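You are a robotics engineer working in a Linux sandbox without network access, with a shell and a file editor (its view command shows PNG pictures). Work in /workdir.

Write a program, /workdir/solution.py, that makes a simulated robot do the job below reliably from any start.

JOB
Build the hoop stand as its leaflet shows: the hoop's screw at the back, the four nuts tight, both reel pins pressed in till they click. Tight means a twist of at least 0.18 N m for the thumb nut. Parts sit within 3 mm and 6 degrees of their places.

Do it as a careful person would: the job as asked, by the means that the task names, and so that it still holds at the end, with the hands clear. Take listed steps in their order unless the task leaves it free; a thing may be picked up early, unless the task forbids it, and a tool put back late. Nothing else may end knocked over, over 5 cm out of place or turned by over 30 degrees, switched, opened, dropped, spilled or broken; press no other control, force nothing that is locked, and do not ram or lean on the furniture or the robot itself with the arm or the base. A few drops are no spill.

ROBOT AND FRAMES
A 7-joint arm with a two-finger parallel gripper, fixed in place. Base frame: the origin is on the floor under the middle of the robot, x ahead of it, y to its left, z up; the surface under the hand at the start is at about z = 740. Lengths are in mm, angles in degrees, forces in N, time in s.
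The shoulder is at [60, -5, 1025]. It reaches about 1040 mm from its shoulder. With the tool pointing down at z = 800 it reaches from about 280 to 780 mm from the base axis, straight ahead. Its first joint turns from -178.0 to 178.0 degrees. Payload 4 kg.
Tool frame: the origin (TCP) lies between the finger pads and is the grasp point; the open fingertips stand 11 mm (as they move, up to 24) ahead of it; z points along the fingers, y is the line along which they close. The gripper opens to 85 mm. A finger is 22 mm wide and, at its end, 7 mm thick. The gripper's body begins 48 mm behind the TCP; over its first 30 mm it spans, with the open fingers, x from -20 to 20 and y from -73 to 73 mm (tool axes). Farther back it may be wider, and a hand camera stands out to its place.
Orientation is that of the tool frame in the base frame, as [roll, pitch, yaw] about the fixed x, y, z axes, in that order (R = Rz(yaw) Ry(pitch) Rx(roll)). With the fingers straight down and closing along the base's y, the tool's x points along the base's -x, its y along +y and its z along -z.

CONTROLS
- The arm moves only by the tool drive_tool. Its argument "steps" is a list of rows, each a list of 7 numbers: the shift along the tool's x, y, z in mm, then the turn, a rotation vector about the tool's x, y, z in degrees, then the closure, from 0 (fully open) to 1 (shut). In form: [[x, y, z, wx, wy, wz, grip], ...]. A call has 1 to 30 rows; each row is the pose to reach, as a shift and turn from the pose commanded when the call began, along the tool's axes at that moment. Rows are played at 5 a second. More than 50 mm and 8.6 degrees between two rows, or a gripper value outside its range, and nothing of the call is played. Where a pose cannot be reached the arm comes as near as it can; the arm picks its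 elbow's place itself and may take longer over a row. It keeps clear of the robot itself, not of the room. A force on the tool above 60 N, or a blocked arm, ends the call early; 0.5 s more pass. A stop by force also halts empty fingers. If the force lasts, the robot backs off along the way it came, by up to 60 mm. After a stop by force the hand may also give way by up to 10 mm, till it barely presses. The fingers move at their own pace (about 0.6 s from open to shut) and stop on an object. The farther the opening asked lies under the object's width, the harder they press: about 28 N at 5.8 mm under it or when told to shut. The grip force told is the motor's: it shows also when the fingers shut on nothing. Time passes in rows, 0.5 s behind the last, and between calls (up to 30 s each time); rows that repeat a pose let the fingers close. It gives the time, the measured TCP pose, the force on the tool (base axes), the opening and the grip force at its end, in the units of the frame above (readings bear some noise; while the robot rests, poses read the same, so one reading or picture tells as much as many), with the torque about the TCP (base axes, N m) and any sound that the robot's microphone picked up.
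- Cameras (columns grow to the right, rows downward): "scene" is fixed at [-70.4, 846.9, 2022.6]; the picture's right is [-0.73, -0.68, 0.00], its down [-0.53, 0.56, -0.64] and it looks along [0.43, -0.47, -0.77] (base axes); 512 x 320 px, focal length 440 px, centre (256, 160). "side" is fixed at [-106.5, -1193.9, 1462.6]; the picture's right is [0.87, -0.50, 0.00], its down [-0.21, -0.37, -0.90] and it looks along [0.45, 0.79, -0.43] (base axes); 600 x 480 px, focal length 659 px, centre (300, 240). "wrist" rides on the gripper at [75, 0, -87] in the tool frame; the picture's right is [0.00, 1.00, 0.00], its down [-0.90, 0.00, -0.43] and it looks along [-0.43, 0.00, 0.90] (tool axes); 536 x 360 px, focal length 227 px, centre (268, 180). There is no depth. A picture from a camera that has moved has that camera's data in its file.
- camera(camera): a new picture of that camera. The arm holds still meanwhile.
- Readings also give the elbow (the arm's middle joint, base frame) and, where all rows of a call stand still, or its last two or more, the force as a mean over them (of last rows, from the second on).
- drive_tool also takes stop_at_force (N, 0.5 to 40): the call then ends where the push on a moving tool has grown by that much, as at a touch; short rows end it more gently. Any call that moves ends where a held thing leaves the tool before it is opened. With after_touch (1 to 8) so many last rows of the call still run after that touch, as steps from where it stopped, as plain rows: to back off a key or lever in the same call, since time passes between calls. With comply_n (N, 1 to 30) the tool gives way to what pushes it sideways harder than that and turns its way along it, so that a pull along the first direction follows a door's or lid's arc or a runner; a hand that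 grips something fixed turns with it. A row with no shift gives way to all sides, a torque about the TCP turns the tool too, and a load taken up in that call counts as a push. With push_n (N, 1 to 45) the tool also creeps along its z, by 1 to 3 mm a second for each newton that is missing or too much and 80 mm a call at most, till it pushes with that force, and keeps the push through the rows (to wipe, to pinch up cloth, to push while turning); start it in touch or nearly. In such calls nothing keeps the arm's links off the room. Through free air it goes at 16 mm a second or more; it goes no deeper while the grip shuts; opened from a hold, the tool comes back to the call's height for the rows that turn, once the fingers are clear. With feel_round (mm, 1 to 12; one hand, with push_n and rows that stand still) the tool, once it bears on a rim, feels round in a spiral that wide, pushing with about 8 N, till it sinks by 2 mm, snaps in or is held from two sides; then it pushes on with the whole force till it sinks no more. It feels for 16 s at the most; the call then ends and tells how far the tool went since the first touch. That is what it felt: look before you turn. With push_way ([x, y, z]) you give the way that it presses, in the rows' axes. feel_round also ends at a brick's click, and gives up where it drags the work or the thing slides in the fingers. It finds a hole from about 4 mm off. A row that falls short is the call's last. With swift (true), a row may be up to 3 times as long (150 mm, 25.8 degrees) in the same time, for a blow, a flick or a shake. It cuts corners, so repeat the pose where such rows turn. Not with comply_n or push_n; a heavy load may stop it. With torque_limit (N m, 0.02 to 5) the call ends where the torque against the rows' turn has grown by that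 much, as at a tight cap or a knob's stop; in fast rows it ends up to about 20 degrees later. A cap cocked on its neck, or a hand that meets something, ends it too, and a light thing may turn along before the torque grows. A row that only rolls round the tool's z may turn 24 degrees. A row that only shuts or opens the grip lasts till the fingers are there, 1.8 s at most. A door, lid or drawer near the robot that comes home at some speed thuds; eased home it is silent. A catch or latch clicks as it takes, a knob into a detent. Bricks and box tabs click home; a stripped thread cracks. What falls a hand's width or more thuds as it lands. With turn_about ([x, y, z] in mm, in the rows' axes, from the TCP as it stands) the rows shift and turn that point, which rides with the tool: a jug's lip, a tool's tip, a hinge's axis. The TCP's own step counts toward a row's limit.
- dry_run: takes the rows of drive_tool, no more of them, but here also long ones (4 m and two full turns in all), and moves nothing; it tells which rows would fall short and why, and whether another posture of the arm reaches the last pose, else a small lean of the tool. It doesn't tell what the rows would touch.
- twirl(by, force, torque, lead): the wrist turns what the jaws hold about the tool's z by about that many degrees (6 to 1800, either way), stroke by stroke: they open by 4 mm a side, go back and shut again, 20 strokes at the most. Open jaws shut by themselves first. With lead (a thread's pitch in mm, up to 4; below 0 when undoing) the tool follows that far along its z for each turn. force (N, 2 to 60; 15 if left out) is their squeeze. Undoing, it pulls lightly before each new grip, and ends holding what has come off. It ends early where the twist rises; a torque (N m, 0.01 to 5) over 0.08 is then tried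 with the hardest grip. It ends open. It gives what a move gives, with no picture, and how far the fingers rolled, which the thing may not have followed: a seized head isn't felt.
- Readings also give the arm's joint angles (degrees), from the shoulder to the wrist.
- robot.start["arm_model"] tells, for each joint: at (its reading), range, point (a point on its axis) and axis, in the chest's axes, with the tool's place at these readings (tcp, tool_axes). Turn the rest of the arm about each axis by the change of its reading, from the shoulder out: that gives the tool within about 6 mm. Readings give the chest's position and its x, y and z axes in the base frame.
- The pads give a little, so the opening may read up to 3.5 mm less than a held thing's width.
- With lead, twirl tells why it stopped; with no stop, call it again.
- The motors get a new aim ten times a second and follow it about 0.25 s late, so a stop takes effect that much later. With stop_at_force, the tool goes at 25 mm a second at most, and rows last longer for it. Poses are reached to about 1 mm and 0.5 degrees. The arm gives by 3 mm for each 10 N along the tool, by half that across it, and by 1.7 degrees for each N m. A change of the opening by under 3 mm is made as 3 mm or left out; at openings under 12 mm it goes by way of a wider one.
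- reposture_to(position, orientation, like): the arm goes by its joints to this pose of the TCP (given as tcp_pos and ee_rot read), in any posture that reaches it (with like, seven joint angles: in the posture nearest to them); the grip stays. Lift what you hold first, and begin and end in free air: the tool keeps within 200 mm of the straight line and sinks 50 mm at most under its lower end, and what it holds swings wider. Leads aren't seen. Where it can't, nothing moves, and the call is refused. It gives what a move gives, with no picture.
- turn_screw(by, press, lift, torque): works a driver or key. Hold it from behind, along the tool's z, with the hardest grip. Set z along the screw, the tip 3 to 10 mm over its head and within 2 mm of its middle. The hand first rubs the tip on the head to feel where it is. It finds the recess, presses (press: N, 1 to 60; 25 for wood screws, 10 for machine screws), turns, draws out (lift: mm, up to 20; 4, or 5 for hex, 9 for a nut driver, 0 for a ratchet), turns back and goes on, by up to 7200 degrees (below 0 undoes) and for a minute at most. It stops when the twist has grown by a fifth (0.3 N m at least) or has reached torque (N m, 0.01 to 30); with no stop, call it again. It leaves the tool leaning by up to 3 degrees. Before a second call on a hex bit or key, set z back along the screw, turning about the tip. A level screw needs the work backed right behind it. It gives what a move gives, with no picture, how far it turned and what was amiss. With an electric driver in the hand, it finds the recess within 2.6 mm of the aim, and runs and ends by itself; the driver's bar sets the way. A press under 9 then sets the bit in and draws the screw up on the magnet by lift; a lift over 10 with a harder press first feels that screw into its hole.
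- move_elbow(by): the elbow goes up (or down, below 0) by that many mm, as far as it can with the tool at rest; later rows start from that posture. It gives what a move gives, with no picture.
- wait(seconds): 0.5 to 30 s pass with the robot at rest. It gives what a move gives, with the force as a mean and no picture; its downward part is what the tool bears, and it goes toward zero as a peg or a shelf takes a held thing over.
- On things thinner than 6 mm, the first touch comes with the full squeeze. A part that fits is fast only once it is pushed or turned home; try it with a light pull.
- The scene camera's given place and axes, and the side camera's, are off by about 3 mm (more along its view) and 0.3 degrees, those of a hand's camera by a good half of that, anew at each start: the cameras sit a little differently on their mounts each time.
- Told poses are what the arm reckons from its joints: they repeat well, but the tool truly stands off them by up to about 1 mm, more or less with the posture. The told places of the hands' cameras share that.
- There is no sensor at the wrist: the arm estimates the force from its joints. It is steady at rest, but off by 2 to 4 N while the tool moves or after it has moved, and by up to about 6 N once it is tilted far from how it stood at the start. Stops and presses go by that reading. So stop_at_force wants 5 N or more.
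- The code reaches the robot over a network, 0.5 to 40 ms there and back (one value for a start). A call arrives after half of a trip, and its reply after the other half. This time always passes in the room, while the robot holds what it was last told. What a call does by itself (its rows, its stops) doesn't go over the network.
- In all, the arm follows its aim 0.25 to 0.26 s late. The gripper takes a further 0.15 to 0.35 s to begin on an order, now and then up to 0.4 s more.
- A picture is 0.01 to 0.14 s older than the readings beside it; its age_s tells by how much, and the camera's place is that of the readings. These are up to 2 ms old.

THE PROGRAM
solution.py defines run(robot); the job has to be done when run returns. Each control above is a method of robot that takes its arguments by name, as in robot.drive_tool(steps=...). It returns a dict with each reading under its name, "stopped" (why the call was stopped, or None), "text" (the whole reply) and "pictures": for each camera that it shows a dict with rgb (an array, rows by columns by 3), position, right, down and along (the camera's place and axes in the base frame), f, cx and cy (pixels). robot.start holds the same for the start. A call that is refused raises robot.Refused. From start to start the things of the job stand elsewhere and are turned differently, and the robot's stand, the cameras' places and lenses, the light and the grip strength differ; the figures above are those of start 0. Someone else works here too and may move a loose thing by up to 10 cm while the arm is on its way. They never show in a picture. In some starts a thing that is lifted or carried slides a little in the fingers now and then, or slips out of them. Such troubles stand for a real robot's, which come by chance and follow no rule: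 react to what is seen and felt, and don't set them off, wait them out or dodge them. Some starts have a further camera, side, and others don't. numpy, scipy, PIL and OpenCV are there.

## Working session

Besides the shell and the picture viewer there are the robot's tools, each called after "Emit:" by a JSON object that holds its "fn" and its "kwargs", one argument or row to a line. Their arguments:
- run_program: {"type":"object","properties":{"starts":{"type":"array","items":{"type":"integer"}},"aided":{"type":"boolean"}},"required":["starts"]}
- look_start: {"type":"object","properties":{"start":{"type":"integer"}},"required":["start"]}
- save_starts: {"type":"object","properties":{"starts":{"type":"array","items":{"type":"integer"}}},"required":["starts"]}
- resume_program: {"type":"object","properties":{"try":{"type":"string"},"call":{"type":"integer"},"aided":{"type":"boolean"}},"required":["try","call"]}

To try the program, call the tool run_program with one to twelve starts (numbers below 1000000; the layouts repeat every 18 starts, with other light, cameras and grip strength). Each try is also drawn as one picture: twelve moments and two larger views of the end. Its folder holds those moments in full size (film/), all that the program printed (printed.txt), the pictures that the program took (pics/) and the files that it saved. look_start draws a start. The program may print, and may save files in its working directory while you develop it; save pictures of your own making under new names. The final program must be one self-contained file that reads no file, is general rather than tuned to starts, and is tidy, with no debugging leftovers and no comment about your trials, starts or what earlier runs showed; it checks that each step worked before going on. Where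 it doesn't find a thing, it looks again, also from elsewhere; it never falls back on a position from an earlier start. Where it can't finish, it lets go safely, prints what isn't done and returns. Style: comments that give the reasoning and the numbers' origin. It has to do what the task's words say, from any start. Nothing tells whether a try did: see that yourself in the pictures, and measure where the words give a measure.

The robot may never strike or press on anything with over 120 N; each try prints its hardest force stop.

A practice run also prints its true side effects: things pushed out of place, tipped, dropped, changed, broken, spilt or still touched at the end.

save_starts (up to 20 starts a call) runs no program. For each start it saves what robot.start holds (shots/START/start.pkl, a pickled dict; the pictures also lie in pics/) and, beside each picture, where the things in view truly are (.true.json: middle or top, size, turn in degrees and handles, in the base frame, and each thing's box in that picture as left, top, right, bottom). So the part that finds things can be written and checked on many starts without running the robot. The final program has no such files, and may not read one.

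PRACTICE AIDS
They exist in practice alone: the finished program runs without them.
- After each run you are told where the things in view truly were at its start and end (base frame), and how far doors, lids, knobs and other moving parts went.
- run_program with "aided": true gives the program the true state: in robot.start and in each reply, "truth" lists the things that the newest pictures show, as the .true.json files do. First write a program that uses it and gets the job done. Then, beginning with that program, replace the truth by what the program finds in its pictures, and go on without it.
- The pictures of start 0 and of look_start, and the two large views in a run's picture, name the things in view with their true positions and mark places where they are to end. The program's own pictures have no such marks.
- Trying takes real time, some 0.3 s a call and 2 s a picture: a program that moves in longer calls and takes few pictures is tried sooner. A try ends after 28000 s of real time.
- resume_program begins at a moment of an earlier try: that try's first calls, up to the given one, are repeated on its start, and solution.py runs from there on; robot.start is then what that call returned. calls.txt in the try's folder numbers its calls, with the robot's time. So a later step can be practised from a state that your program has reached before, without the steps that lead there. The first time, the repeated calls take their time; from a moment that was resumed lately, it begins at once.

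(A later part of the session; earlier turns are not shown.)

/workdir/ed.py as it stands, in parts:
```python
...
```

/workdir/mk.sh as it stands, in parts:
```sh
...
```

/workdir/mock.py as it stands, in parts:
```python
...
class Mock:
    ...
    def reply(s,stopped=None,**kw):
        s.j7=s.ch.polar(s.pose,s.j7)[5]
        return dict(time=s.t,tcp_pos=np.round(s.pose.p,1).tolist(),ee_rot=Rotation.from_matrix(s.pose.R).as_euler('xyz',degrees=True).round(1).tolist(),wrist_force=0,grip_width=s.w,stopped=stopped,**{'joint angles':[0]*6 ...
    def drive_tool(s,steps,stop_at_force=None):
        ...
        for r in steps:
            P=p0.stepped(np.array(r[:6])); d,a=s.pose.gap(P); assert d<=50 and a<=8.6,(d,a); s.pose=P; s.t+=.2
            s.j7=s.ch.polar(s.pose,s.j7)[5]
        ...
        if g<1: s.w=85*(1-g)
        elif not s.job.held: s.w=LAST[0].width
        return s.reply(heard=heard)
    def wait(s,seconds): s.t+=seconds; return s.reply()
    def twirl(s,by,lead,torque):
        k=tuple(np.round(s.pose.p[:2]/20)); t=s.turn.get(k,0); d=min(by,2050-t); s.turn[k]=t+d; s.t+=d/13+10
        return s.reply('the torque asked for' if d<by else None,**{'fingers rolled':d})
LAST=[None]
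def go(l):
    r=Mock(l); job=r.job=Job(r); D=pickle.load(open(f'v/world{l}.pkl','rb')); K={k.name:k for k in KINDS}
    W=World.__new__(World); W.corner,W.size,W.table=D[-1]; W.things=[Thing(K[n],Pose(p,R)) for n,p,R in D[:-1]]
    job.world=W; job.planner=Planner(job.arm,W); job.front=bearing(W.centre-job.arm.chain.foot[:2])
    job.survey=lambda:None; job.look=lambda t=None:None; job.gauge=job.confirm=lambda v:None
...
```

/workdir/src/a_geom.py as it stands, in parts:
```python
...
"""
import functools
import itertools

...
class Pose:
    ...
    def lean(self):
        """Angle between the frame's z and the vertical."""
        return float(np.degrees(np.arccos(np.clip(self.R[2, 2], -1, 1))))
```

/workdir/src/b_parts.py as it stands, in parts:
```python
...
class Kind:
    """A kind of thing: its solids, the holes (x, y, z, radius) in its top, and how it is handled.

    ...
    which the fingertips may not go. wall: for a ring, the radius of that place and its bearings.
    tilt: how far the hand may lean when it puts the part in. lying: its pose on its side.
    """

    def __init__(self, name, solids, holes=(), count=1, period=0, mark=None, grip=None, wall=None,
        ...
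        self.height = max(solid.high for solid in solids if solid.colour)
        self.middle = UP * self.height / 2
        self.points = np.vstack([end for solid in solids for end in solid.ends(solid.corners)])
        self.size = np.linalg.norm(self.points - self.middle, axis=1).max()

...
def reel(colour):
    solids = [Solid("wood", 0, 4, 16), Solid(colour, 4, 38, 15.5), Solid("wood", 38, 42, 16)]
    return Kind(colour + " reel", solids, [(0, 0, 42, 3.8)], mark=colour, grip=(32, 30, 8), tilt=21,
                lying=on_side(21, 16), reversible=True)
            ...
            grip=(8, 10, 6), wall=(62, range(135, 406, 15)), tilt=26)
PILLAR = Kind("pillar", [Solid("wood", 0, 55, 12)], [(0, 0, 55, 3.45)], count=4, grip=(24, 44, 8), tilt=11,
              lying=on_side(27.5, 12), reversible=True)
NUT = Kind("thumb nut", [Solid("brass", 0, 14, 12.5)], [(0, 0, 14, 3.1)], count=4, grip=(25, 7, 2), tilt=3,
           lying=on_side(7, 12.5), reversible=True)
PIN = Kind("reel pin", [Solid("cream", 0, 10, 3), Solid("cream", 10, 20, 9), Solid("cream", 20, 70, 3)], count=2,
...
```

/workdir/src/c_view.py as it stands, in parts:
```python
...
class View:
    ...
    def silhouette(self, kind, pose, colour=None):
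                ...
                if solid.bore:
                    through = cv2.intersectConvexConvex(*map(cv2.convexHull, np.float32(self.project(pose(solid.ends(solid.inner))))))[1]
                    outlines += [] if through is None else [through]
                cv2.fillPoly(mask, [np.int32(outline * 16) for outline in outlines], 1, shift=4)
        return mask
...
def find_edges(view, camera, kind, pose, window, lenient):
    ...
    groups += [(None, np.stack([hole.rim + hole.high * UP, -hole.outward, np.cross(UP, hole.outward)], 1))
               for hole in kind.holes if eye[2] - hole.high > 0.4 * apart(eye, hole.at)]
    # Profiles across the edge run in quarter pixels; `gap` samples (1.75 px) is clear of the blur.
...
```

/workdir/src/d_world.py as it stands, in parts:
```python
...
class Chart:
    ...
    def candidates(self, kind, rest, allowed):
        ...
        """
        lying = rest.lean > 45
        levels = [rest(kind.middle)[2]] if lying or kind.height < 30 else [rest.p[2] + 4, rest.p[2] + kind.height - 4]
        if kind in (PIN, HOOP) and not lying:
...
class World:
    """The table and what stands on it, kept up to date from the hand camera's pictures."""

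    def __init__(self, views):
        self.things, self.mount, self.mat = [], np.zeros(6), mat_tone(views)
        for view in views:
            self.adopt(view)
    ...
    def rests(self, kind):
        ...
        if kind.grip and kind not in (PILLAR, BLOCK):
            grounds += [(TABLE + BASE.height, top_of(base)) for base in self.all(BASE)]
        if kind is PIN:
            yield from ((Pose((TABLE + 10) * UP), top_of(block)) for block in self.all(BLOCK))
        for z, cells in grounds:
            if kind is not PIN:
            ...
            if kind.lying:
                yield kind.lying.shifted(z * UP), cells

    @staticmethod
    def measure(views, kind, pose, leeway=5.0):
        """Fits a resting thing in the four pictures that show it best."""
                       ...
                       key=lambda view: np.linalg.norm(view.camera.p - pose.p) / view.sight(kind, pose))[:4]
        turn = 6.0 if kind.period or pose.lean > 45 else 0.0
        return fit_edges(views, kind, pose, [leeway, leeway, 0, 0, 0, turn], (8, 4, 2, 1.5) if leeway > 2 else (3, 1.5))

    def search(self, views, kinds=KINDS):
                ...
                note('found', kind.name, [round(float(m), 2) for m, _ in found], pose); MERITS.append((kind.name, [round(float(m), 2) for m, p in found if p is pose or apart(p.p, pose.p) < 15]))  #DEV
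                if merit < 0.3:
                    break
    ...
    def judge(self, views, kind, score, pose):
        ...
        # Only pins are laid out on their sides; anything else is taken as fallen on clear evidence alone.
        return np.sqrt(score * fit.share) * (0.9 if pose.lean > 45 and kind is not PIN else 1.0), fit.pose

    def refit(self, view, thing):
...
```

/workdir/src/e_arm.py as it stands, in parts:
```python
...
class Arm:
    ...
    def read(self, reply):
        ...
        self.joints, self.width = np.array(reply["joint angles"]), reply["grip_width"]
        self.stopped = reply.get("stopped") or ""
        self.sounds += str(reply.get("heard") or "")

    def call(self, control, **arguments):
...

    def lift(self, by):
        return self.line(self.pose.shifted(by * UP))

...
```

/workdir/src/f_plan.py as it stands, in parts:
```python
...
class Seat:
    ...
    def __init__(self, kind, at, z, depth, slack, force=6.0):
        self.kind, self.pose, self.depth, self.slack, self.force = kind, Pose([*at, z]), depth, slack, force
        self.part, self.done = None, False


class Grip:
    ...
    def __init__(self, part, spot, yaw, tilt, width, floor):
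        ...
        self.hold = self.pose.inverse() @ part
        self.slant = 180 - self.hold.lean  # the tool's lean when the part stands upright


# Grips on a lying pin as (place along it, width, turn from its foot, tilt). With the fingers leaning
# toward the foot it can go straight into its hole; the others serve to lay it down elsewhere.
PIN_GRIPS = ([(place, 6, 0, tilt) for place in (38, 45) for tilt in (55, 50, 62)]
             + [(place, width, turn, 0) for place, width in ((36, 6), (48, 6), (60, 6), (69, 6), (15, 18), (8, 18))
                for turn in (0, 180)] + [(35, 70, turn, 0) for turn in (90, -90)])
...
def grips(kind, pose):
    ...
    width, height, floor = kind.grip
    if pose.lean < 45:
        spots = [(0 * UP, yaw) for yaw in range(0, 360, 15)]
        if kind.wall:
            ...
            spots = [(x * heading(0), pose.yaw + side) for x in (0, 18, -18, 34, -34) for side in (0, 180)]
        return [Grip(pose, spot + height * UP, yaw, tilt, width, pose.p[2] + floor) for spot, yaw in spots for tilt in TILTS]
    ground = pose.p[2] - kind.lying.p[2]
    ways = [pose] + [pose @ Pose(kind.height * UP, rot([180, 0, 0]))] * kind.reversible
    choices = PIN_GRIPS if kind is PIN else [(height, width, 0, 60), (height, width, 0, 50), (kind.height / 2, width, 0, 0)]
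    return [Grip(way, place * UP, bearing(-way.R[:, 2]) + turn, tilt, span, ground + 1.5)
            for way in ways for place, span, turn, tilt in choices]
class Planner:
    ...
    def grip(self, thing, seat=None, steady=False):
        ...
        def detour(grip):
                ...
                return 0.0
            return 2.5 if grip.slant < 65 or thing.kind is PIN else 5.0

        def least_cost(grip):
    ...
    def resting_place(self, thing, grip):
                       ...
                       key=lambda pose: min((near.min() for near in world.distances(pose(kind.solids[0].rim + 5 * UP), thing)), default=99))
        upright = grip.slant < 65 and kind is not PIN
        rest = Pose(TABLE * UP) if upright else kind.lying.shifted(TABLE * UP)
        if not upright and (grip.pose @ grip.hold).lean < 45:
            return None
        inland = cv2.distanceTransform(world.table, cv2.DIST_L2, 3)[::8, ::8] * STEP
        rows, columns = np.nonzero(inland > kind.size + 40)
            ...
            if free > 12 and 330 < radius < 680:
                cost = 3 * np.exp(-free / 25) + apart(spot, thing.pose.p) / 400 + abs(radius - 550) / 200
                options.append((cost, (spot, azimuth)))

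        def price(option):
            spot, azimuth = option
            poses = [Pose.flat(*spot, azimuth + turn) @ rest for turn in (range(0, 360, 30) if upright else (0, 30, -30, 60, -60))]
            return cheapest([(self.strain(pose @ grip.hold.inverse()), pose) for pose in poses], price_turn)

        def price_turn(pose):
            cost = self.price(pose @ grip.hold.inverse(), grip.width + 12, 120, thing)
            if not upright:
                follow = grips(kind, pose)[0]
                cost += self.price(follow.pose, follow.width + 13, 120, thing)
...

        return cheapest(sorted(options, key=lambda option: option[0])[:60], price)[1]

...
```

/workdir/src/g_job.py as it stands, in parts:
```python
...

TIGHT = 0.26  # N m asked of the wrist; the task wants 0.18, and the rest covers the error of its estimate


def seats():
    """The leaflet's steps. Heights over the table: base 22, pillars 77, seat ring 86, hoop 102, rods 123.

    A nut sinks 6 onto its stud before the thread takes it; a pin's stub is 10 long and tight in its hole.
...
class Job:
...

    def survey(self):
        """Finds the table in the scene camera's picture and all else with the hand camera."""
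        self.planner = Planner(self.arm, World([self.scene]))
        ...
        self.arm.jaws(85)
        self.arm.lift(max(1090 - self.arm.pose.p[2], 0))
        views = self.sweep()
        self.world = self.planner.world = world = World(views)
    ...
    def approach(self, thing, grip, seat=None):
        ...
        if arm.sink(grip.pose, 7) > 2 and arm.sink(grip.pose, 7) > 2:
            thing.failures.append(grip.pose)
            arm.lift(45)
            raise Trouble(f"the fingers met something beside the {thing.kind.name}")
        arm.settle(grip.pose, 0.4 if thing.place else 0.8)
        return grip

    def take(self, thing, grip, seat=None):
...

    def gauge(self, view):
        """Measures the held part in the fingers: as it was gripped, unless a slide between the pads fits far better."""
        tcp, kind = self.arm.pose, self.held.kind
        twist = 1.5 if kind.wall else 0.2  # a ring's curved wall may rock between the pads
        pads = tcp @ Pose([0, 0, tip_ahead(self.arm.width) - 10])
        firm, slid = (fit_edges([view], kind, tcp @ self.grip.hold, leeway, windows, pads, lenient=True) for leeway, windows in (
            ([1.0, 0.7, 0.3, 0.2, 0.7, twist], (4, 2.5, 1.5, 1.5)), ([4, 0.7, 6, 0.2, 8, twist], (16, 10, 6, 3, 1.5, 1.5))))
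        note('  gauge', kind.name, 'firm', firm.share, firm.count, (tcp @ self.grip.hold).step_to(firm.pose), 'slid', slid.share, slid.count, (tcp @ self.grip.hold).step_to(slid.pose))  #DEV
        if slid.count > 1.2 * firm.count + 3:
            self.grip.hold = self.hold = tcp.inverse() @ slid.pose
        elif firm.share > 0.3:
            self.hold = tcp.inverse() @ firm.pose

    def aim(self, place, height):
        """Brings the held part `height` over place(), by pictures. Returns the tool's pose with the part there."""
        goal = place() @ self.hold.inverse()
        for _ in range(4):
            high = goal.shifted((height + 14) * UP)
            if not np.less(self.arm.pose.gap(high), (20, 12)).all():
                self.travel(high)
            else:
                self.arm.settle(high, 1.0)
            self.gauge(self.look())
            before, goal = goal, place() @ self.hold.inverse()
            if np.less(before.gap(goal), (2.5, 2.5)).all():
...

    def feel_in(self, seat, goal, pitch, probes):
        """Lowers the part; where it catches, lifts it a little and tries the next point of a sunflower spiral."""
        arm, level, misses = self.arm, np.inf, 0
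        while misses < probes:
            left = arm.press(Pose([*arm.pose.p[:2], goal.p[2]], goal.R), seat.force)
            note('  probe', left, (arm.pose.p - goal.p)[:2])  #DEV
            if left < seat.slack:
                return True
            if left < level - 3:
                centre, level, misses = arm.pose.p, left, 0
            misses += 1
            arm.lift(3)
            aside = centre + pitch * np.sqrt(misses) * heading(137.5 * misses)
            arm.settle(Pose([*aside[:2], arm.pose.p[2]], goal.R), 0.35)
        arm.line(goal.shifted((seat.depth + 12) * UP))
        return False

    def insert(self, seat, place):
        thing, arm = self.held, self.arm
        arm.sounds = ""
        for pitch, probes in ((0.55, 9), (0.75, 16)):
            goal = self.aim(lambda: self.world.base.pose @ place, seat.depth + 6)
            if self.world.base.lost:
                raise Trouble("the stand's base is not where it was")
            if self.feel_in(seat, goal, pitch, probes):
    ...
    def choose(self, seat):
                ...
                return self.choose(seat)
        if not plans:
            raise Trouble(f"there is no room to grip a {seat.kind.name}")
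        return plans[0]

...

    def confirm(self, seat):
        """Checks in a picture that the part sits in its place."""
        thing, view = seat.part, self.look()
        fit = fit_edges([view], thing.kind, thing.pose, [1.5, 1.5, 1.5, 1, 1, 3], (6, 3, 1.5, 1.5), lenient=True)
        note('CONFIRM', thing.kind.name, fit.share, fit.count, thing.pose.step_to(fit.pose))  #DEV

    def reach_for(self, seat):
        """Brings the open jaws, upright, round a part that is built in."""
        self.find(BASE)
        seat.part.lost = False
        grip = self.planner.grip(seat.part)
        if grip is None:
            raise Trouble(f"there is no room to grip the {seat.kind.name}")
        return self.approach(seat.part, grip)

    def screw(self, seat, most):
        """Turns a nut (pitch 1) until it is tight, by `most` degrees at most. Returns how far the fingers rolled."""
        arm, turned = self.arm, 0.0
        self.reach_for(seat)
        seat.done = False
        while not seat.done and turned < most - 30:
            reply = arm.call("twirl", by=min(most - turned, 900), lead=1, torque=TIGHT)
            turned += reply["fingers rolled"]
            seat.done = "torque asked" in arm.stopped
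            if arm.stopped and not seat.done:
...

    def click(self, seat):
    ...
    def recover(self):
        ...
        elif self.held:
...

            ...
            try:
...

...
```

View /workdir/v/a.png

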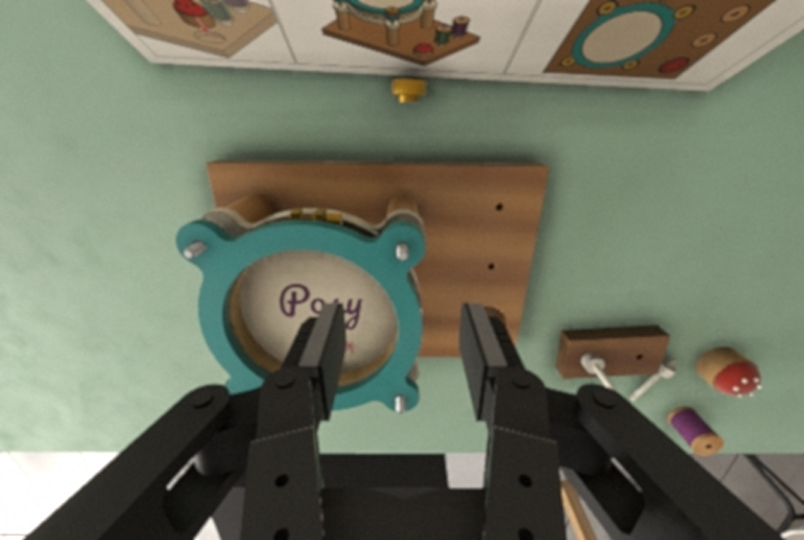

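```bash
cd /workdir; cp -r src old/src_024; cat > p1.py <<'P'
from ed import *
B,C,D,E,F,G=['src/'+n+'.py' for n in ('b_parts','c_view','d_world','e_arm','f_plan','g_job')]
sub(B,
'''the holes (x, y, z, radius) in its top, and''','''the mouths (x, y, z, radius) of its holes, and''',
'''    tilt: how far the hand may lean when it puts the part in. lying: its pose on its side.
''','''    tilt: how far the hand may lean when it puts the part in. lying: its pose on its side.
    reversible: either end may be its foot.
''',
'''        self.middle = UP * self.height / 2
''','''        self.middle = UP * self.height / 2
        self.inverted = Pose(self.height * UP, rot([180, 0, 0]))
''',
'''[(0, 0, 42, 3.8)], mark''','''[(0, 0, 42, 3.8), (0, 0, 0, 3.8)], mark''',
'''[Solid("wood", 0, 55, 12)], [(0, 0, 55, 3.45)], count=4, grip=(24, 44, 8), tilt=11,
              lying=on_side(27.5, 12), reversible=True)''',
'''[Solid("wood", 0, 55, 11.7)], [(0, 0, 55, 3.45), (0, 0, 0, 3.45)], count=4,
              grip=(24, 44, 8), tilt=11, lying=on_side(27.5, 12), reversible=True)''',
'''[Solid("brass", 0, 14, 12.5)], [(0, 0, 14, 3.1)], count=4, grip=(25, 7, 2), tilt=3,
           lying=on_side(7, 12.5), reversible=True)''',
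'''[Solid("brass", 0, 4.6, 7), Solid("brass", 4.6, 14, 12.1)], [(0, 0, 14, 3.1), (0, 0, 0, 3.1)],
           count=4, grip=(25, 9, 3), tilt=3, lying=on_side(7, 12.1))''')
sub(C,
'''                    through = cv2.intersectConvexConvex(*map(cv2.convexHull, np.float32(self.project(pose(solid.ends(solid.inner))))))[1]
                    outlines += [] if through is None else [through]
''','''                    mouths = np.float32(self.project(pose(solid.ends(solid.inner))))
                    through = cv2.intersectConvexConvex(*map(cv2.convexHull, mouths))[1]
                    if through is not None and np.abs(through).max() < 1e4:
                        outlines.append(through)
''',
'''for hole in kind.holes if eye[2] - hole.high > 0.4 * apart(eye, hole.at)]''',
'''for hole in kind.holes if (eye[2] - hole.high) * (1 if hole.high else -1) > 0.4 * apart(eye, hole.at)]''')
sub(D,
'''        lying = rest.lean > 45
''','''        lying = rest.lying
''',
'''    """The table and what stands on it, kept up to date from the hand camera's pictures."""
''','''    """The table and what stands on it, kept up to date from the hand camera's pictures.

    mirages: places at which the jaws were shut on a thing and found nothing.
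    """
''',
'''self.things, self.mount, self.mat = [], np.zeros(6), mat_tone(views)''','''self.things, self.mirages, self.mount, self.mat = [], [], np.zeros(6), mat_tone(views)''',
'''            grounds += [(TABLE + BASE.height, top_of(base)) for base in self.all(BASE)]
''','''            grounds += [(TABLE + BASE.height, top_of(base)) for base in self.all(BASE)]
        if kind.lying:  # a small part may have fallen onto the cloth
            grounds += [(hoop.pose.p[2] + 2, top_of(hoop)) for hoop in self.all(HOOP) if hoop.place]
''',
'''                yield kind.lying.shifted(z * UP), cells
''','''                yield kind.lying.shifted(z * UP), cells
            if kind is NUT:
                yield kind.inverted.shifted(z * UP), cells
''',
'''        turn = 6.0 if kind.period or pose.lean > 45 else 0.0
        return''','''        turn = 6.0 if kind.period or pose.lying else 0.0
        return''',
'''        turn = 6.0 if kind.period or pose.lean > 45 else 0.0
        fit''','''        turn = 6.0 if kind.period or pose.lying else 0.0
        fit''',
'''if merit < 0.3:''','''if merit < 0.4:''',
'''        return np.sqrt(score * fit.share) * (0.9 if pose.lean > 45 and kind is not PIN else 1.0), fit.pose
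''','''        doubt = 0.9 if pose.lean > 45 and kind is not PIN else 1.0
        doubt *= 0.75 ** sum(apart(middle, mirage) < kind.size for mirage in self.mirages)
        return np.sqrt(score * fit.share) * doubt, fit.pose
''')
sub('src/a_geom.py','''        return float(np.degrees(np.arccos(np.clip(self.R[2, 2], -1, 1))))
''','''        return float(np.degrees(np.arccos(np.clip(self.R[2, 2], -1, 1))))

    @property
    def lying(self):
        return 45 < self.lean < 135
''')
sub(E,
'''        self.stopped = reply.get("stopped") or ""
''','''        self.stopped = reply.get("stopped") or ""
        self.twist = -reply["moment"][2]  #DEV
''',
'''    def lift(self, by):
''','''    def reposture(self, goal):
        """Goes to the goal by the joints, so that the elbow ends straight up."""
        self.call("reposture_to", position=goal.p.tolist(), like=self.chain.solve(goal).tolist(),
                  orientation=Rotation.from_matrix(goal.R).as_euler("xyz", degrees=True).tolist())

    def roll(self, by, stride=16.0, lead=0.0):
        """Turns the tool about its z, clockwise as seen along it, and ahead by `lead` for each turn."""
        turns = np.linspace(0, by, int(abs(by) / stride + 0.99) + 1)[1:].tolist()
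        if turns:
            self.call("drive_tool", steps=[[0, 0, lead * turn / 360, 0, 0, turn, self.closure] for turn in turns])

    def roll_to(self, angle):
        """Rolls until the last joint stands at about this angle."""
        self.roll(self.chain.polar(self.pose, self.joints[6])[5] - angle)

    def lift(self, by):
''')
sub(F,
'''        self.part, self.done = None, False
''','''        self.part, self.done, self.turned = None, False, 0.0
''',
'''(48, 6), (60, 6), (69, 6), (15, 18)''','''(48, 6), (60, 6), (15, 18)''',
'''    if pose.lean < 45:
        spots''','''    if not pose.lying:
        spots''',
'''        return [Grip(pose, spot + height * UP, yaw, tilt, width, pose.p[2] + floor) for spot, yaw in spots for tilt in TILTS]
    ground = pose.p[2] - kind.lying.p[2]
    ways = [pose] + [pose @ Pose(kind.height * UP, rot([180, 0, 0]))] * kind.reversible
    choices = PIN_GRIPS if kind is PIN else [(height, width, 0, 60), (height, width, 0, 50), (kind.height / 2, width, 0, 0)]
''','''        ground = pose(kind.middle)[2] - kind.height / 2
        return [Grip(pose, spot + height * UP, yaw, tilt, width, ground + floor) for spot, yaw in spots for tilt in TILTS]
    ground = pose.p[2] - kind.lying.p[2]
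    ways = [pose] + [pose @ kind.inverted] * kind.reversible
    choices = PIN_GRIPS if kind is PIN else (
        [(height, width, 0, tilt) for tilt in (50, 60)]
        + [(share * kind.height, width, turn, 0) for share in (0.5, 0.2, 0.8) for turn in (0, 180)]
        + [(kind.height / 2, kind.height, turn, 0) for turn in (90, -90)])
''',
'''            return 2.5 if grip.slant < 65 or thing.kind is PIN else 5.0
''','''            return 2.5 if thing.kind is PIN else 2.5 * (1 + grip.stage)
''',
'''        self.slant = 180 - self.hold.lean  # the tool's lean when the part stands upright
''','''        self.slant = 180 - self.hold.lean  # the tool's lean when the part stands upright
        # The hand can lean by 55, so it can set the part on its foot (0), else its side (1), else its head (2).
        self.stage = int(self.slant > 55) + int(self.slant > 145)
''',
'''        upright = grip.slant < 65 and kind is not PIN
        rest = Pose(TABLE * UP) if upright else kind.lying.shifted(TABLE * UP)
        if not upright and (grip.pose @ grip.hold).lean < 45:
            return None
''','''        stage = 1 if kind is PIN else grip.stage
        if stage == 1:  # the side on which the hand is comes uppermost
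            rest = kind.lying @ Pose.flat(0, 0, 0, -bearing(-grip.hold.R[2]))
        else:
            rest = kind.inverted if stage else Pose(0 * UP)
''',
'''                cost = 3 * np.exp(-free / 25) + apart(spot, thing.pose.p) / 400 + abs(radius - 550) / 200
''','''                cost = 2 * np.exp(-free / 20) + apart(spot, thing.pose.p) / 150 + abs(radius - 550) / 200
''',
'''            poses = [Pose.flat(*spot, azimuth + turn) @ rest for turn in (range(0, 360, 30) if upright else (0, 30, -30, 60, -60))]
''','''            turns = range(-60, 61, 30) if stage == 1 else range(0, 360, 30)
            poses = [Pose.flat(*spot[:2], TABLE, azimuth + turn) @ rest for turn in turns]
''',
'''            if not upright:
                follow''','''            if stage == 1 and cost < np.inf:
                follow''',
'''option[0])[:60], price)''','''option[0])[:150], price)''')
cut(G,'TIGHT = 0.26','\n\ndef seats','''# A nut (pitch 1) meets the clamp ring after some 2050 to 2160 degrees. Up to RUN_DOWN it turns freely and
# may be spun fast; on a tight nut a fast stroke would fling the stand about.
RUN_DOWN, HOME = 1920, 2160
STROKE = 240  # what the last joint has to spare to both sides of its middle, with the elbow still well up
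''')
sub(G,
'''    def survey(self):
''','''    def outlook(self):
        """A pose high over the table's near side, clear of everything on it."""
        return viewpoint(self.arm.chain.foot + 440 * heading(self.front) + 1180 * UP, self.front, 10)

    def straighten(self):
        """Brings the elbow straight up, whatever the arm's posture. If that is refused, the posture has to do."""
        self.arm.lift(max(1090 - self.arm.pose.p[2], 0))
        with contextlib.suppress(Trouble):
            self.arm.reposture(self.outlook())

    def survey(self):
''',
'''        self.arm.lift(max(1090 - self.arm.pose.p[2], 0))
        views = self.sweep()''','''        self.straighten()
        views = self.sweep()''',
'''            thing.failures.append(grip.pose)
            self.let_go(grip.opening)
''','''            thing.failures.append(grip.pose)
            if arm.width < 1.5:
                thing.lost = True
                self.world.mirages.append(thing.middle)
            self.let_go(grip.opening)
''',
'''        if not plans:
            raise''','''        if not plans:
            things[0].lost = True  # so that it is looked at again from close by
            raise''',
'''            self.travel(viewpoint(self.arm.chain.foot + 440 * heading(self.front) + 1130 * UP, self.front, 20))''',
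'''            self.travel(self.outlook())''',
'''            self.held.pose, self.held.lost, self.held = Pose(self.arm.pose.p * [1, 1, 0]), True, None
''','''            self.held.pose, self.held.lost, self.held = Pose(self.arm.pose.p * [1, 1, 0]), True, None
        if self.world and abs(self.arm.joints[2]) > 80:  # from here move_elbow would go the wrong way round
            self.arm.jaws(45)
            self.straighten()
''')
cut(G,'    def gauge(','    def aim(','''    def gauge(self, view):
        """Measures the held part in the fingers: as it was gripped, unless only a slide between the pads fits."""
        tcp, kind = self.arm.pose, self.held.kind
        twist = 1.5 if kind.wall else 0.2  # a ring's curved wall may rock between the pads
        pads = tcp @ Pose([0, 0, tip_ahead(self.arm.width) - 10])

        def fit(pose, leeway, windows):
            return fit_edges([view], kind, pose, leeway, windows, pads, lenient=True)

        firm = fit(tcp @ self.grip.hold, [1.0, 0.7, 0.3, 0.2, 0.7, twist], (4, 2.5, 1.5, 1.5))
        note('  gauge', kind.name, 'firm', firm.share, firm.count, (tcp @ self.grip.hold).step_to(firm.pose))  #DEV
        if firm.share < 0.5:
            starts = [pads.stepped([0, 0, down, 0, pitch, 0]) @ pads.inverse() @ firm.pose
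                      for down in (0, 5) for pitch in (0, 10, -10, 20, -20)]
            slid = max((fit(start, [4, 0.7, 6, 0.2, 8, twist], (10, 6, 3, 1.5, 1.5)) for start in starts),
                       key=lambda way: way.count)
            note('  slid', slid.share, slid.count, (tcp @ self.grip.hold).step_to(slid.pose))  #DEV
            if slid.share > 0.45 and slid.count > 1.5 * firm.count + 3:
                self.grip.hold = self.hold = tcp.inverse() @ slid.pose
                return
        if firm.share > 0.3:
            self.hold = tcp.inverse() @ firm.pose

''')
cut(G,'    def feel_in(','    def insert(','''    def feel_in(self, seat, goal, pitch, probes):
        """Lowers the part. Where it catches at the mouth, it tries the points of a sunflower spiral in turn.

        Once threaded it can only catch on a shoulder, as under a rod's stud. Rubbing to and fro both
        ways then takes its bore over the middle, where it drops in.
        """
        arm, force = self.arm, seat.force
        for probe in range(1, probes + 1):
            left = arm.press(Pose([*arm.pose.p[:2], goal.p[2]], goal.R), force)
            note('  probe', left, (arm.pose.p - goal.p)[:2])  #DEV
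            if left < seat.slack:
                return True
            if left < seat.depth - 6:
                force, pressed = 12, Pose(arm.pose.p - 2 * UP, goal.R)
                arm.drive([pressed.shifted(by * heading(40 * probe + way))
                           for way in (0, 90) for by in (0.7, 1.4, 2, 1, 0, -1, -2, -1.3, -0.6, 0)])
            else:
                arm.lift(3)
                aside = goal.p + pitch * np.sqrt(probe) * heading(137.5 * probe)
                arm.settle(Pose([*aside[:2], arm.pose.p[2]], goal.R), 0.35)
        arm.line(goal.shifted((seat.depth + 12) * UP))
        return False

''')
cut(G,'    def screw(','    def click(','''    def stroke(self, seat, by, stride):
        """Takes a new grip on a nut, so that a STROKE is left to turn, and turns it by `by`."""
        arm = self.arm
        arm.jaws(33)
        arm.roll_to(min(by + 60, STROKE) / 2)
        arm.jaws(0)
        if abs(arm.width - NUT.grip[0]) > 3:
            self.let_go(45)
            raise Trouble("the jaws did not shut on the thumb nut")
        self.turn(seat, by, stride)

    def turn(self, seat, by, stride):
        """Turns the gripped nut and follows it down its thread."""
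        down = (min(seat.turned + by, HOME) - min(seat.turned, HOME)) / 360
        seat.turned += by
        seat.part.place = seat.part.place.shifted(-down * UP)
        seat.part.pose = seat.part.pose.shifted(-down * UP)
        self.arm.roll(by, stride, lead=down * 360 / by)

    def leave_nut(self):
        self.arm.jaws(37)
        self.arm.lift(20)
        self.arm.roll_to(0)
        self.arm.lift(55)

    def run_down(self, seat):
        """Spins a nut down to just over the clamp ring. What a stop leaves undone is done slowly later."""
        self.reach_for(seat)
        while seat.turned < RUN_DOWN and not self.arm.stopped:
            self.stroke(seat, STROKE, 16)
        self.leave_nut()

    def make_tight(self, seat):
        """Turns a nut slowly until the pads slip over its knurls. Returns whether it gave before they did.

        At the full squeeze that takes 0.25 N m or more, against the 0.18 asked for. The wrist's own
        torque reading is too noisy to tell, but the opening rises and falls by 0.8 with each of the
        twelve knurls that passes, and stays as it is while the nut follows.
        """
        self.reach_for(seat)
        seat.done = False
        for count in range(12):
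            self.stroke(seat, float(np.clip(HOME - seat.turned, 30, STROKE - 60)), 6)
            widths = []
            twists = []  #DEV
            for _ in range(12):
                self.turn(seat, 5, 5)
                widths.append(self.arm.width)
                twists.append(self.arm.twist)  #DEV
            ripple = 2 * abs(np.mean(widths * np.exp(2j * np.pi * np.arange(12) / 6)))
            seat.done = ripple > 0.18
            note('RIPPLE', seat.turned, ripple, widths, 'twist', np.mean(twists), np.min(twists))  #DEV
            if seat.done:
                break
        self.leave_nut()
        note('SCREW', seat.turned, seat.done)  #DEV
        if not seat.done:
            raise Impasse("a thumb nut turns and turns without getting tight")
        return count > 0

    def tighten(self, nuts):
        """Goes round the nuts crosswise. One that gives may ease the others, so these are then tried again."""
        settled = 0
        for seat in nuts * 4:
            fresh = not seat.done
            gave = self.persist(self.make_tight, seat)
            settled = 1 if fresh or gave else settled + 1
            if settled == len(nuts):
                return
        raise Impasse("the thumb nuts do not stay tight")

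''')
sub(G,'''                # A nut meets the clamp ring after about 2050 degrees. Tightened alone it would tip
                # the ring, so the first is only run down.
                self.persist(self.screw, seat, 1800 if seat is nuts[0] else 2900)
                if seat is nuts[-1]:
                    self.tighten(nuts)
''','''                # A nut tightened alone would tip the clamp ring, so all four are run down first.
                self.persist(self.run_down, seat)
                if seat is nuts[-1]:
                    self.tighten(nuts[::-1])
''')
sub('src/a_geom.py','import functools\n','import contextlib\nimport functools\n')
P
python p1.py && ./mk.sh && cat t3.py
```

```text
1636 solution.py
from dev import *
import sys
NAMES={'hoop stand base':BASE,'seat ring':SEAT,'embroidery hoop':HOOP,'clamp ring':CLAMP,'stand pillar':PILLAR,'purple floss reel':PURPLE,'green floss reel':GREEN,'pincushion':CUSHION,'thumb nut':NUT,'reel pin':PIN}
def build(l):
    V=[View(P,85) for P in survey(l)]; W=World(V[:8]); W.search(V[:8],[BASE]); 
    W.calibrate([W.adopt(v) for v in V[8:]]); W.search([W.adopt(v) for v in V]); return W,V
if __name__=='__main__':
  L=[int(a) for a in sys.argv[1:]] or sorted(SURVEYS)
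  if len(L)>1: LOG[0]=None
  ims=[]
  for l in L:
    t0=time.time(); W,V=build(l); out=[]
    for t in lp(SURVEYS[l]+'/truth.pkl'):
        k=NAMES[t['name']]; c=[(apart(x.pose(k.middle+[0,6*(k is HOOP),0]),t['centre']),wrap(x.pose.yaw-t['yaw'],360 if k is BASE else k.period or 1e-9),x.pose.lean) for x in W.all(k)]
        e=min(c) if c else (99,0,0)
        if e[0]>2.5 or abs(e[1])>2.5 or abs(e[2]-t['tilt'])>3: out.append((k.name,np.round(e,1).tolist()))
    print(l,'%.0fs'%(time.time()-t0),[k.name for k in W.missing()],out,W.mount,flush=True)
    ch=Chart(V[:8],W.corner,W.size); im=np.dstack([ch.layer(c,745) for c in('other','mat','cream')]); im=np.uint8(im*[120,90,255])
    for x in W.things:
        for s in x.kind.solids[:3]:
            cv2.polylines(im,[cv2.convexHull(np.int32((x.pose(s.ends(s.corners)).reshape(-1,3)[:,:2]-W.corner)/STEP))],True,(255,255,0),1)
    ims.append(cv2.resize(im,None,fx=.75,fy=.75,interpolation=cv2.INTER_AREA) if len(L)>1 else im)
    pickle.dump([(x.kind.name,x.pose.p,x.pose.R) for x in W.things]+[(W.corner,W.size,W.table)],open(f'v/world{l}.pkl','wb'))
  tile(ims,min(len(L),6))
```

```bash
cd /workdir; cat > p2.py <<'P'
from ed import *
B,C,D,E,F,G=['src/'+n+'.py' for n in ('b_parts','c_view','d_world','e_arm','f_plan','g_job')]
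sub(G,'''        while seat.turned < RUN_DOWN and not self.arm.stopped:
            self.stroke(seat, STROKE, 16)
''','''        while seat.turned < RUN_DOWN:
            self.stroke(seat, STROKE, 16)
            if self.arm.stopped:
                break
''')
sub(F,'''[(height, width, 0, tilt) for tilt in (50, 60)]''','''[(max(height, 15), width, 0, tilt) for tilt in (50, 60)]''',
'''            cost = self.price(pose @ grip.hold.inverse(), grip.width + 12, 120, thing)
''','''            # A leaning hand's fingertips may meet the table a few mm before the part does.
            cost = self.price((pose @ grip.hold.inverse()).shifted(5 * UP), grip.width + 12, 120, thing)
''')
P
python p2.py; cat > cf.py <<'P'
from lk import *
import re,sys,collections
LOG[0]=None
R=collections.defaultdict(list)
for run in sorted(glob.glob('runs/%s_*'%sys.argv[1])):
    if not os.path.exists(run+'/snaps.pkl'): continue
    for l in open(run+'/log.txt'):
        w=l.split()
        if len(w)>2 and w[1]=='look': n=int(w[2]); tcp=np.array([float(x) for x in re.findall(r'-?[\d.]+',l.split('[')[1])])
        if len(w)>2 and w[1]=='CONFIRM':
            name=re.match(r'\d+ CONFIRM ([a-z ]+) [\d]',l).group(1); v,S,T=state(run,n)
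            k,p=min(((k,p) for k,p in T if k.name==name),key=lambda x:apart(x[1].p,tcp))
            f=fit_edges([v],k,p,[1.5,1.5,1.5,1,1,3],(6,3,1.5,1.5),lenient=True)
            cov=[(lambda m:(m*v.colour(c)).sum()/max(m.sum(),1))(v.silhouette(k,p,c)*v.clear) for c in k.colours]
            R[name].append('%.2f/%d/%s'%(f.share,f.count,','.join('%.1f'%c for c in cov)))
for k in R: print(k,*R[k])
P
python cf.py 024; (python t3.py 0 1 2 3 4 5 6 7 > /tmp/t3a.txt 2>&1 &  python t3.py 8 9 10 11 12 13 14 17 > /tmp/t3b.txt 2>&1; wait); cat /tmp/t3a.txt /tmp/t3b.txt | cut -c1-200
```

```text
pillar 0.79/71/1.0 0.69/62/1.0 0.88/79/1.0 0.89/80/1.0 0.84/76/1.0 0.83/75/1.0 0.77/69/1.0 0.87/78/1.0 0.80/72/1.0 0.84/76/1.0 0.83/75/0.9 0.79/71/1.0 0.88/79/1.0 0.96/86/1.0 0.90/81/0.9 0.80/72/1.0 0.83/75/1.0 0.90/81/1.0 0.91/82/1.0 0.87/78/1.0 0.64/58/1.0 0.66/59/1.0 0.69/62/0.9 0.73/66/1.0
seat ring 0.76/288/0.9 0.88/348/1.0 0.78/295/0.9 0.79/301/0.9 0.72/288/0.9 0.67/256/0.9
hoop 0.76/234/0.7,0.8,1.0 0.80/247/0.9,0.8,1.0 0.79/241/0.5,0.8,1.0 0.80/246/0.9,0.8,1.0 0.75/229/0.6,0.8,1.0 0.68/209/0.5,0.9,1.0
clamp ring 0.80/217/0.9 0.75/182/0.9 0.82/289/0.9 0.78/274/0.9 0.76/264/0.9 0.61/216/0.9
thumb nut 0.96/52/0.9 0.93/50/0.9 0.94/51/0.9 0.91/49/0.9 0.98/53/0.9 0.91/49/0.9 0.96/52/0.9 0.96/52/0.9 0.98/53/0.9 0.93/50/0.9 0.96/52/0.9 0.87/47/0.9 0.96/52/0.9 0.94/51/0.9 0.96/52/0.9 1.00/54/0.9 0.94/51/0.9 0.87/47/0.8 0.94/51/0.9 0.98/53/0.8 0.22/12/0.0
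reel pin 0.60/50/0.5 0.60/50/0.7 0.71/59/0.6
green reel 0.45/49/0.1,0.9
purple reel 0.37/40/0.0,0.9
pincushion 0.59/64/0.9,0.3
0 14s [] [] [0.7  1.2  0.73 0.12 0.02 0.07]
1 14s [] [('hoop', [2.7, -1.2, 0.0]), ('pincushion', [3.0, -0.0, 0.0])] [ 0.69 -1.03 -1.61 -0.03 -0.09 -0.14]
2 20s [] [] [ 1.48 -0.15 -1.23 -0.03 -0.1  -0.04]
3 14s [] [] [-0.32 -0.04  1.18  0.07 -0.06 -0.03]
4 13s [] [] [-0.62  0.09 -2.75  0.04  0.08 -0.22]
5 13s [] [('seat ring', [2.6, 0.1, 0.0]), ('pillar', [2.7, 0.0, 0.0])] [-0.41  0.42 -0.03 -0.08  0.01 -0.13]
6 13s [] [] [-0.33  1.33 -0.09  0.1  -0.06 -0.01]
7 12s [] [('hoop', [0.7, -13.0, 0.0])] [ 0.61  0.13 -3.17 -0.05  0.01 -0.02]
8 14s [] [] [ 1.06 -1.76  0.93  0.11 -0.12 -0.03]
9 14s [] [('green reel', [2.8, 0.0, 0.0])] [ 1.25 -1.22 -3.91 -0.1  -0.04 -0.16]
10 14s [] [] [ 1.12 -1.33 -0.23 -0.01  0.06 -0.22]
11 21s [] [] [ 0.76 -1.8   2.21  0.12 -0.05 -0.05]
12 13s [] [('seat ring', [3.0, -0.0, 0.0]), ('pillar', [2.7, 0.0, 0.0]), ('pillar', [3.1, 0.0, 0.0]), ('pillar', [3.0, -0.0, 0.0]), ('thumb nut', [2.6, -0.0, 0.0])] [-0.55  0.12 -2.02 -0.02 -0.09 -0.0
13 13s [] [('pillar', [2.5, 0.0, 0.0])] [-0.44 -0.51  0.18  0.15 -0.07 -0.06]
14 18s [] [] [ 0.57 -0.1   0.54 -0.08 -0.13 -0.11]
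17 16s [] [] [ 0.08  1.09 -0.81  0.05  0.04 -0.05]
```

```bash
cd /workdir; cat runs/024_start215/printed.txt | cut -c1-600; for s in 215 216 217 218 219 220; do awk '/STEP 5/{f=1} /STEP 6/{f=0} f' runs/024_start$s/log.txt | grep 'refit hoop\|gauge hoop\|CONFIRM\| grip ' | cut -c1-120; done
```

```text
Trying again: the part slipped out of the fingers.
The hoop stand is built.
294   refit hoop 0.74 227 [0.02 -0.91 0.00] 1.29
294 grip hoop <679.2 324.5 740.0 y-44.8 l0.0> [710.43 270.86 771.04] yaw 30.19 tilt 0 w 8 28 slant 0.00
306   gauge hoop firm 0.63 150 [0.77 -1.52 -0.63 0.56 -0.48 0.70] slid 0.64 151 [0.61 -1.58 -0.95 0.66 -0.30 -1.28]
312 CONFIRM hoop 0.75 233 [0.16 0.06 -0.18 0.36 -0.06 -2.58]
289   refit hoop 0.78 237 [-0.49 0.42 0.00] -2.36
289 grip hoop <560.0 -259.1 740.0 y96.3 l0.0> [582.55 -316.87 771.04] yaw 201.34 tilt 0 w 8 28 slant 0.00
305   gauge hoop firm 0.62 146 [-0.10 0.42 -0.04 0.27 0.21 -0.29] slid 0.63 148 [-0.20 0.42 0.13 0.24 0.32 -0.31]
310 CONFIRM hoop 0.80 248 [-0.68 -0.09 0.21 0.29 0.44 0.22]
254   refit hoop 0.74 222 [-0.96 -0.41 0.00] 1.71
254 grip hoop <650.2 -267.4 740.0 y-8.1 l0.0> [657.71 -328.90 771.04] yaw 6.92 tilt 0 w 8 28 slant 0.00
268   gauge hoop firm 0.59 141 [-0.68 -0.52 -0.16 -0.04 -0.31 1.07] slid 0.59 138 [-0.65 -0.53 -0.15 -0.01 -0.37 1.43]
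275 CONFIRM hoop 0.79 242 [0.15 0.18 -0.08 -0.17 -0.36 -1.12]
411   refit hoop 0.71 215 [-0.18 -0.42 0.00] 0.41
411 grip hoop <761.1 248.5 740.0 y36.1 l0.0> [703.25 226.22 771.04] yaw 111.08 tilt 0 w 8 28 slant 0.00
426   gauge hoop firm 0.72 170 [-0.19 -0.55 -0.80 0.59 0.29 -0.72] slid 0.64 151 [-0.07 -0.53 -1.03 0.67 0.16 -2.22]
435 CONFIRM hoop 0.80 244 [0.18 0.47 -0.45 0.31 0.34 -0.45]
259   refit hoop 0.74 225 [0.04 0.29 0.00] 1.41
259 grip hoop <579.8 -399.0 740.0 y0.9 l0.0> [596.80 -458.59 771.04] yaw 15.89 tilt 0 w 8 28 slant 0.00
274   gauge hoop firm 0.62 144 [0.27 -0.54 -0.17 -0.02 -0.41 1.34] slid 0.62 144 [0.30 -0.53 -0.15 -0.02 -0.42 1.53]
281 CONFIRM hoop 0.75 229 [-0.57 -0.53 0.00 -0.33 -0.24 -0.66]
616   refit hoop 0.70 214 [-0.71 0.35 0.00] 1.21
616 grip hoop <542.9 -310.2 740.0 y-14.9 l0.0> [543.03 -372.18 771.04] yaw 0.11 tilt 0 w 8 28 slant 0.00
629   gauge hoop firm 0.61 144 [-0.67 -1.13 -0.31 -0.19 -0.20 1.23] slid 0.60 143 [-0.67 -1.11 -0.33 -0.20 -0.20 1.40]
638 CONFIRM hoop 0.68 208 [0.36 0.17 0.80 -0.36 -0.43 0.35]
```

```bash
cd /workdir; cat > p3.py <<'P'
from ed import *
B,C,D,E,F,G=['src/'+n+'.py' for n in ('b_parts','c_view','d_world','e_arm','f_plan','g_job')]
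cut(G,'    def confirm(','    def reach_for(','''    def confirm(self, seat):
        """Checks in pictures that the part sits in its place; if not, it counts as loose again.

        Most parts have too little play to sit askew. The hoop may, so it gets pictures from all round.
        """
        thing, kind = seat.part, seat.kind

        def measure(views, turns):
            return max((fit_edges(views, kind, thing.pose @ Pose.flat(0, 0, 0, turn), [1.5, 1.5, 1.5, 1, 1, 4],
                                  (6, 3, 1.5, 1.5), lenient=True) for turn in turns), key=lambda way: way.count)

        fit = measure([self.look()], [0])
        note('CONFIRM', kind.name, fit.share, fit.count, thing.pose.step_to(fit.pose))  #DEV
        if fit.share < 0.35 or kind is HOOP:
            views = [self.world.adopt(view) for view in self.circle(thing.pose.p)]
            fit = measure(views, (0, 10, -10, 20, -20) if kind is HOOP else [0])
            note('CONFIRM2', kind.name, fit.share, fit.count, thing.pose.step_to(fit.pose))  #DEV
        askew = kind is HOOP and abs(wrap(fit.pose.yaw - self.world.base.pose.yaw)) > 3.5
        if fit.share < 0.25 or askew:
            seat.part, seat.done, thing.place = None, False, None
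            thing.pose, thing.lost = Pose.flat(*thing.pose.p, fit.pose.yaw), fit.share < 0.25
            raise Trouble(f"the {kind.name} does not sit in its place")

''')
sub('mock.py','assert d<=50 and a<=8.6,(d,a);','assert d<=50 and a<=(24 if r[3]==r[4]==0 else 8.6),(d,a);',
'''        elif not s.job.held: s.w=LAST[0].width
''','''        elif not s.job.held:
            s.w=LAST[0].width; k=tuple(np.round(s.pose.p[:2]/20)); t=s.turn[k]=s.turn.get(k,0)+steps[-1][5]
            if t>2200: s.w=25.2*np.cos(np.radians(wrap(t,30)))
''','wrist_force=0,','wrist_force=0,moment=[0,0,0],','W.things=[Thing(K[n],Pose(p,R)) for n,p,R in D[:-1]]\n    job.world','W.mirages=[]; W.things=[Thing(K[n],Pose(p,R)) for n,p,R in D[:-1]]\n    job.world',
"LAST=[None]","    def reposture_to(s,**k): return s.reply()\nLAST=[None]")
P
python p3.py; (python mock.py 0 1 2 3 4 5 6 7 > /tmp/ma.txt 2>&1 &  python mock.py 8 9 10 11 12 13 14 17 > /tmp/mb.txt 2>&1; wait); cat /tmp/ma.txt /tmp/mb.txt | cut -c1-420
```

```text
0 867s robot, 11s cpu clamp t20 s19 w15 o35 c0.1; PARK; pin t50 s47 w6 o26 c0.1; pin t0 s0 w50 o70 c0.1; PARK; pin t50 s47 w6 o26 c0.2
1 861s robot, 9s cpu pin t0 s96 w6 o26 c0.2; PARK; pin t50 s47 w6 o26 c0.1; pin t0 s96 w18 o38 c0.1; PARK; pin t50 s47 w6 o26 c0.1; green t20 s19 w32 o52 c0.1
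j7! 180.2867632687642
j7! 177.4799382284391
2 864s robot, 8s cpu pin t0 s96 w6 o26 c0.3; PARK; pin t50 s47 w6 o26 c0.1; pin t0 s0 w50 o70 c0.1; PARK; pin t50 s47 w6 o26 c0.2
3 847s robot, 8s cpu pillar t20 s19 w24 o44 c0.1; PARK; pin t50 s46 w6 o26 c0.1; pin t50 s47 w6 o19 c0.4; green t20 s19 w32 o52 c0.2
4 836s robot, 9s cpu pin t0 s96 w6 o26 c0.1; PARK; pin t50 s47 w6 o26 c0.1
5 843s robot, 8s cpu clamp t20 s19 w15 o35 c0.1; pin t0 s0 w50 o70 c0.1; PARK; pin t0 s96 w18 o38 c0.1; PARK; pin t50 s47 w6 o26 c0.1
6 899s robot, 11s cpu pillar t20 s19 w24 o44 c0.1; PARK; thumb t20 s19 w25 o45 c0.2; PARK; thumb t20 s19 w25 o45 c0.1; PARK; pin t0 s96 w70 o85 c0.3; PARK; pin t50 s47 w6 o26 c0.1; pin t0 s96 w6 o26 c0.2; PARK; pin t50 s47 w6 o26 c0.1
7 873s robot, 10s cpu pillar t20 s19 w24 o44 c0.1; PARK; pin t0 s96 w6 o26 c0.1; PARK; pin t50 s47 w6 o26 c0.1; pin t0 s96 w70 o85 c0.3; PARK; pin t50 s47 w6 o26 c0.1
8 896s robot, 10s cpu pillar t20 s19 w24 o44 c0.1; PARK; pillar t32 s32 w24 o44 c0.1; PARK; pin t0 s96 w18 o38 c0.3; PARK; pin t50 s47 w6 o26 c0.1; pin t0 s0 w50 o70 c0.1; PARK; pin t0 s96 w18 o38 c0.1; PARK; pin t50 s47 w6 o26 c0.1
9 890s robot, 10s cpu pillar t20 s19 w24 o44 c0.1; PARK; pillar t20 s19 w24 o44 c0.1; PARK; pin t0 s96 w6 o26 c0.4; PARK; pin t50 s47 w6 o26 c0.1; pin t0 s96 w70 o85 c0.3; PARK; pin t50 s47 w6 o26 c0.1
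10 871s robot, 11s cpu pillar t20 s19 w24 o44 c0.1; PARK; pin t0 s96 w6 o26 c0.1; PARK; pin t50 s47 w6 o26 c0.1; pin t0 s96 w6 o26 c0.1; PARK; pin t50 s47 w6 o26 c0.1
11 855s robot, 9s cpu clamp t20 s19 w15 o35 c0.1; pin t0 s96 w70 o85 c0.6; PARK; pin t50 s46 w6 o26 c0.1; pin t0 s96 w70 o85 c0.3; PARK; pin t50 s46 w6 o26 c0.1
12 865s robot, 10s cpu pillar t32 s32 w24 o44 c0.1; PARK; pillar t50 s50 w24 o44 c0.1; PARK; pin t0 s96 w18 o38 c0.1; PARK; pin t50 s47 w6 o26 c0.2
13 855s robot, 13s cpu pillar t25 s25 w24 o44 c0.1; PARK; pin t0 s96 w18 o38 c1.1; PARK; pin t50 s47 w6 o26 c0.2
14 864s robot, 9s cpu clamp t20 s19 w15 o35 c0.1; pin t0 s96 w70 o85 c0.3; PARK; pin t50 s47 w6 o26 c0.1; pin t0 s96 w70 o85 c0.3; PARK; pin t50 s47 w6 o26 c0.1; green t20 s19 w32 o52 c0.1
17 892s robot, 10s cpu pillar t20 s19 w24 o44 c0.1; PARK; clamp t20 s19 w15 o35 c0.1; thumb t0 s0 w25 o45 c0.5; pin t0 s0 w50 o70 c1.2; PARK; pin t0 s96 w18 o38 c0.2; PARK; pin t50 s47 w6 o26 c0.1; pin t0 s96 w6 o26 c0.1; PARK; pin t50 s47 w6 o26 c0.2; purple t20 s19 w32 o52 c0.1
```

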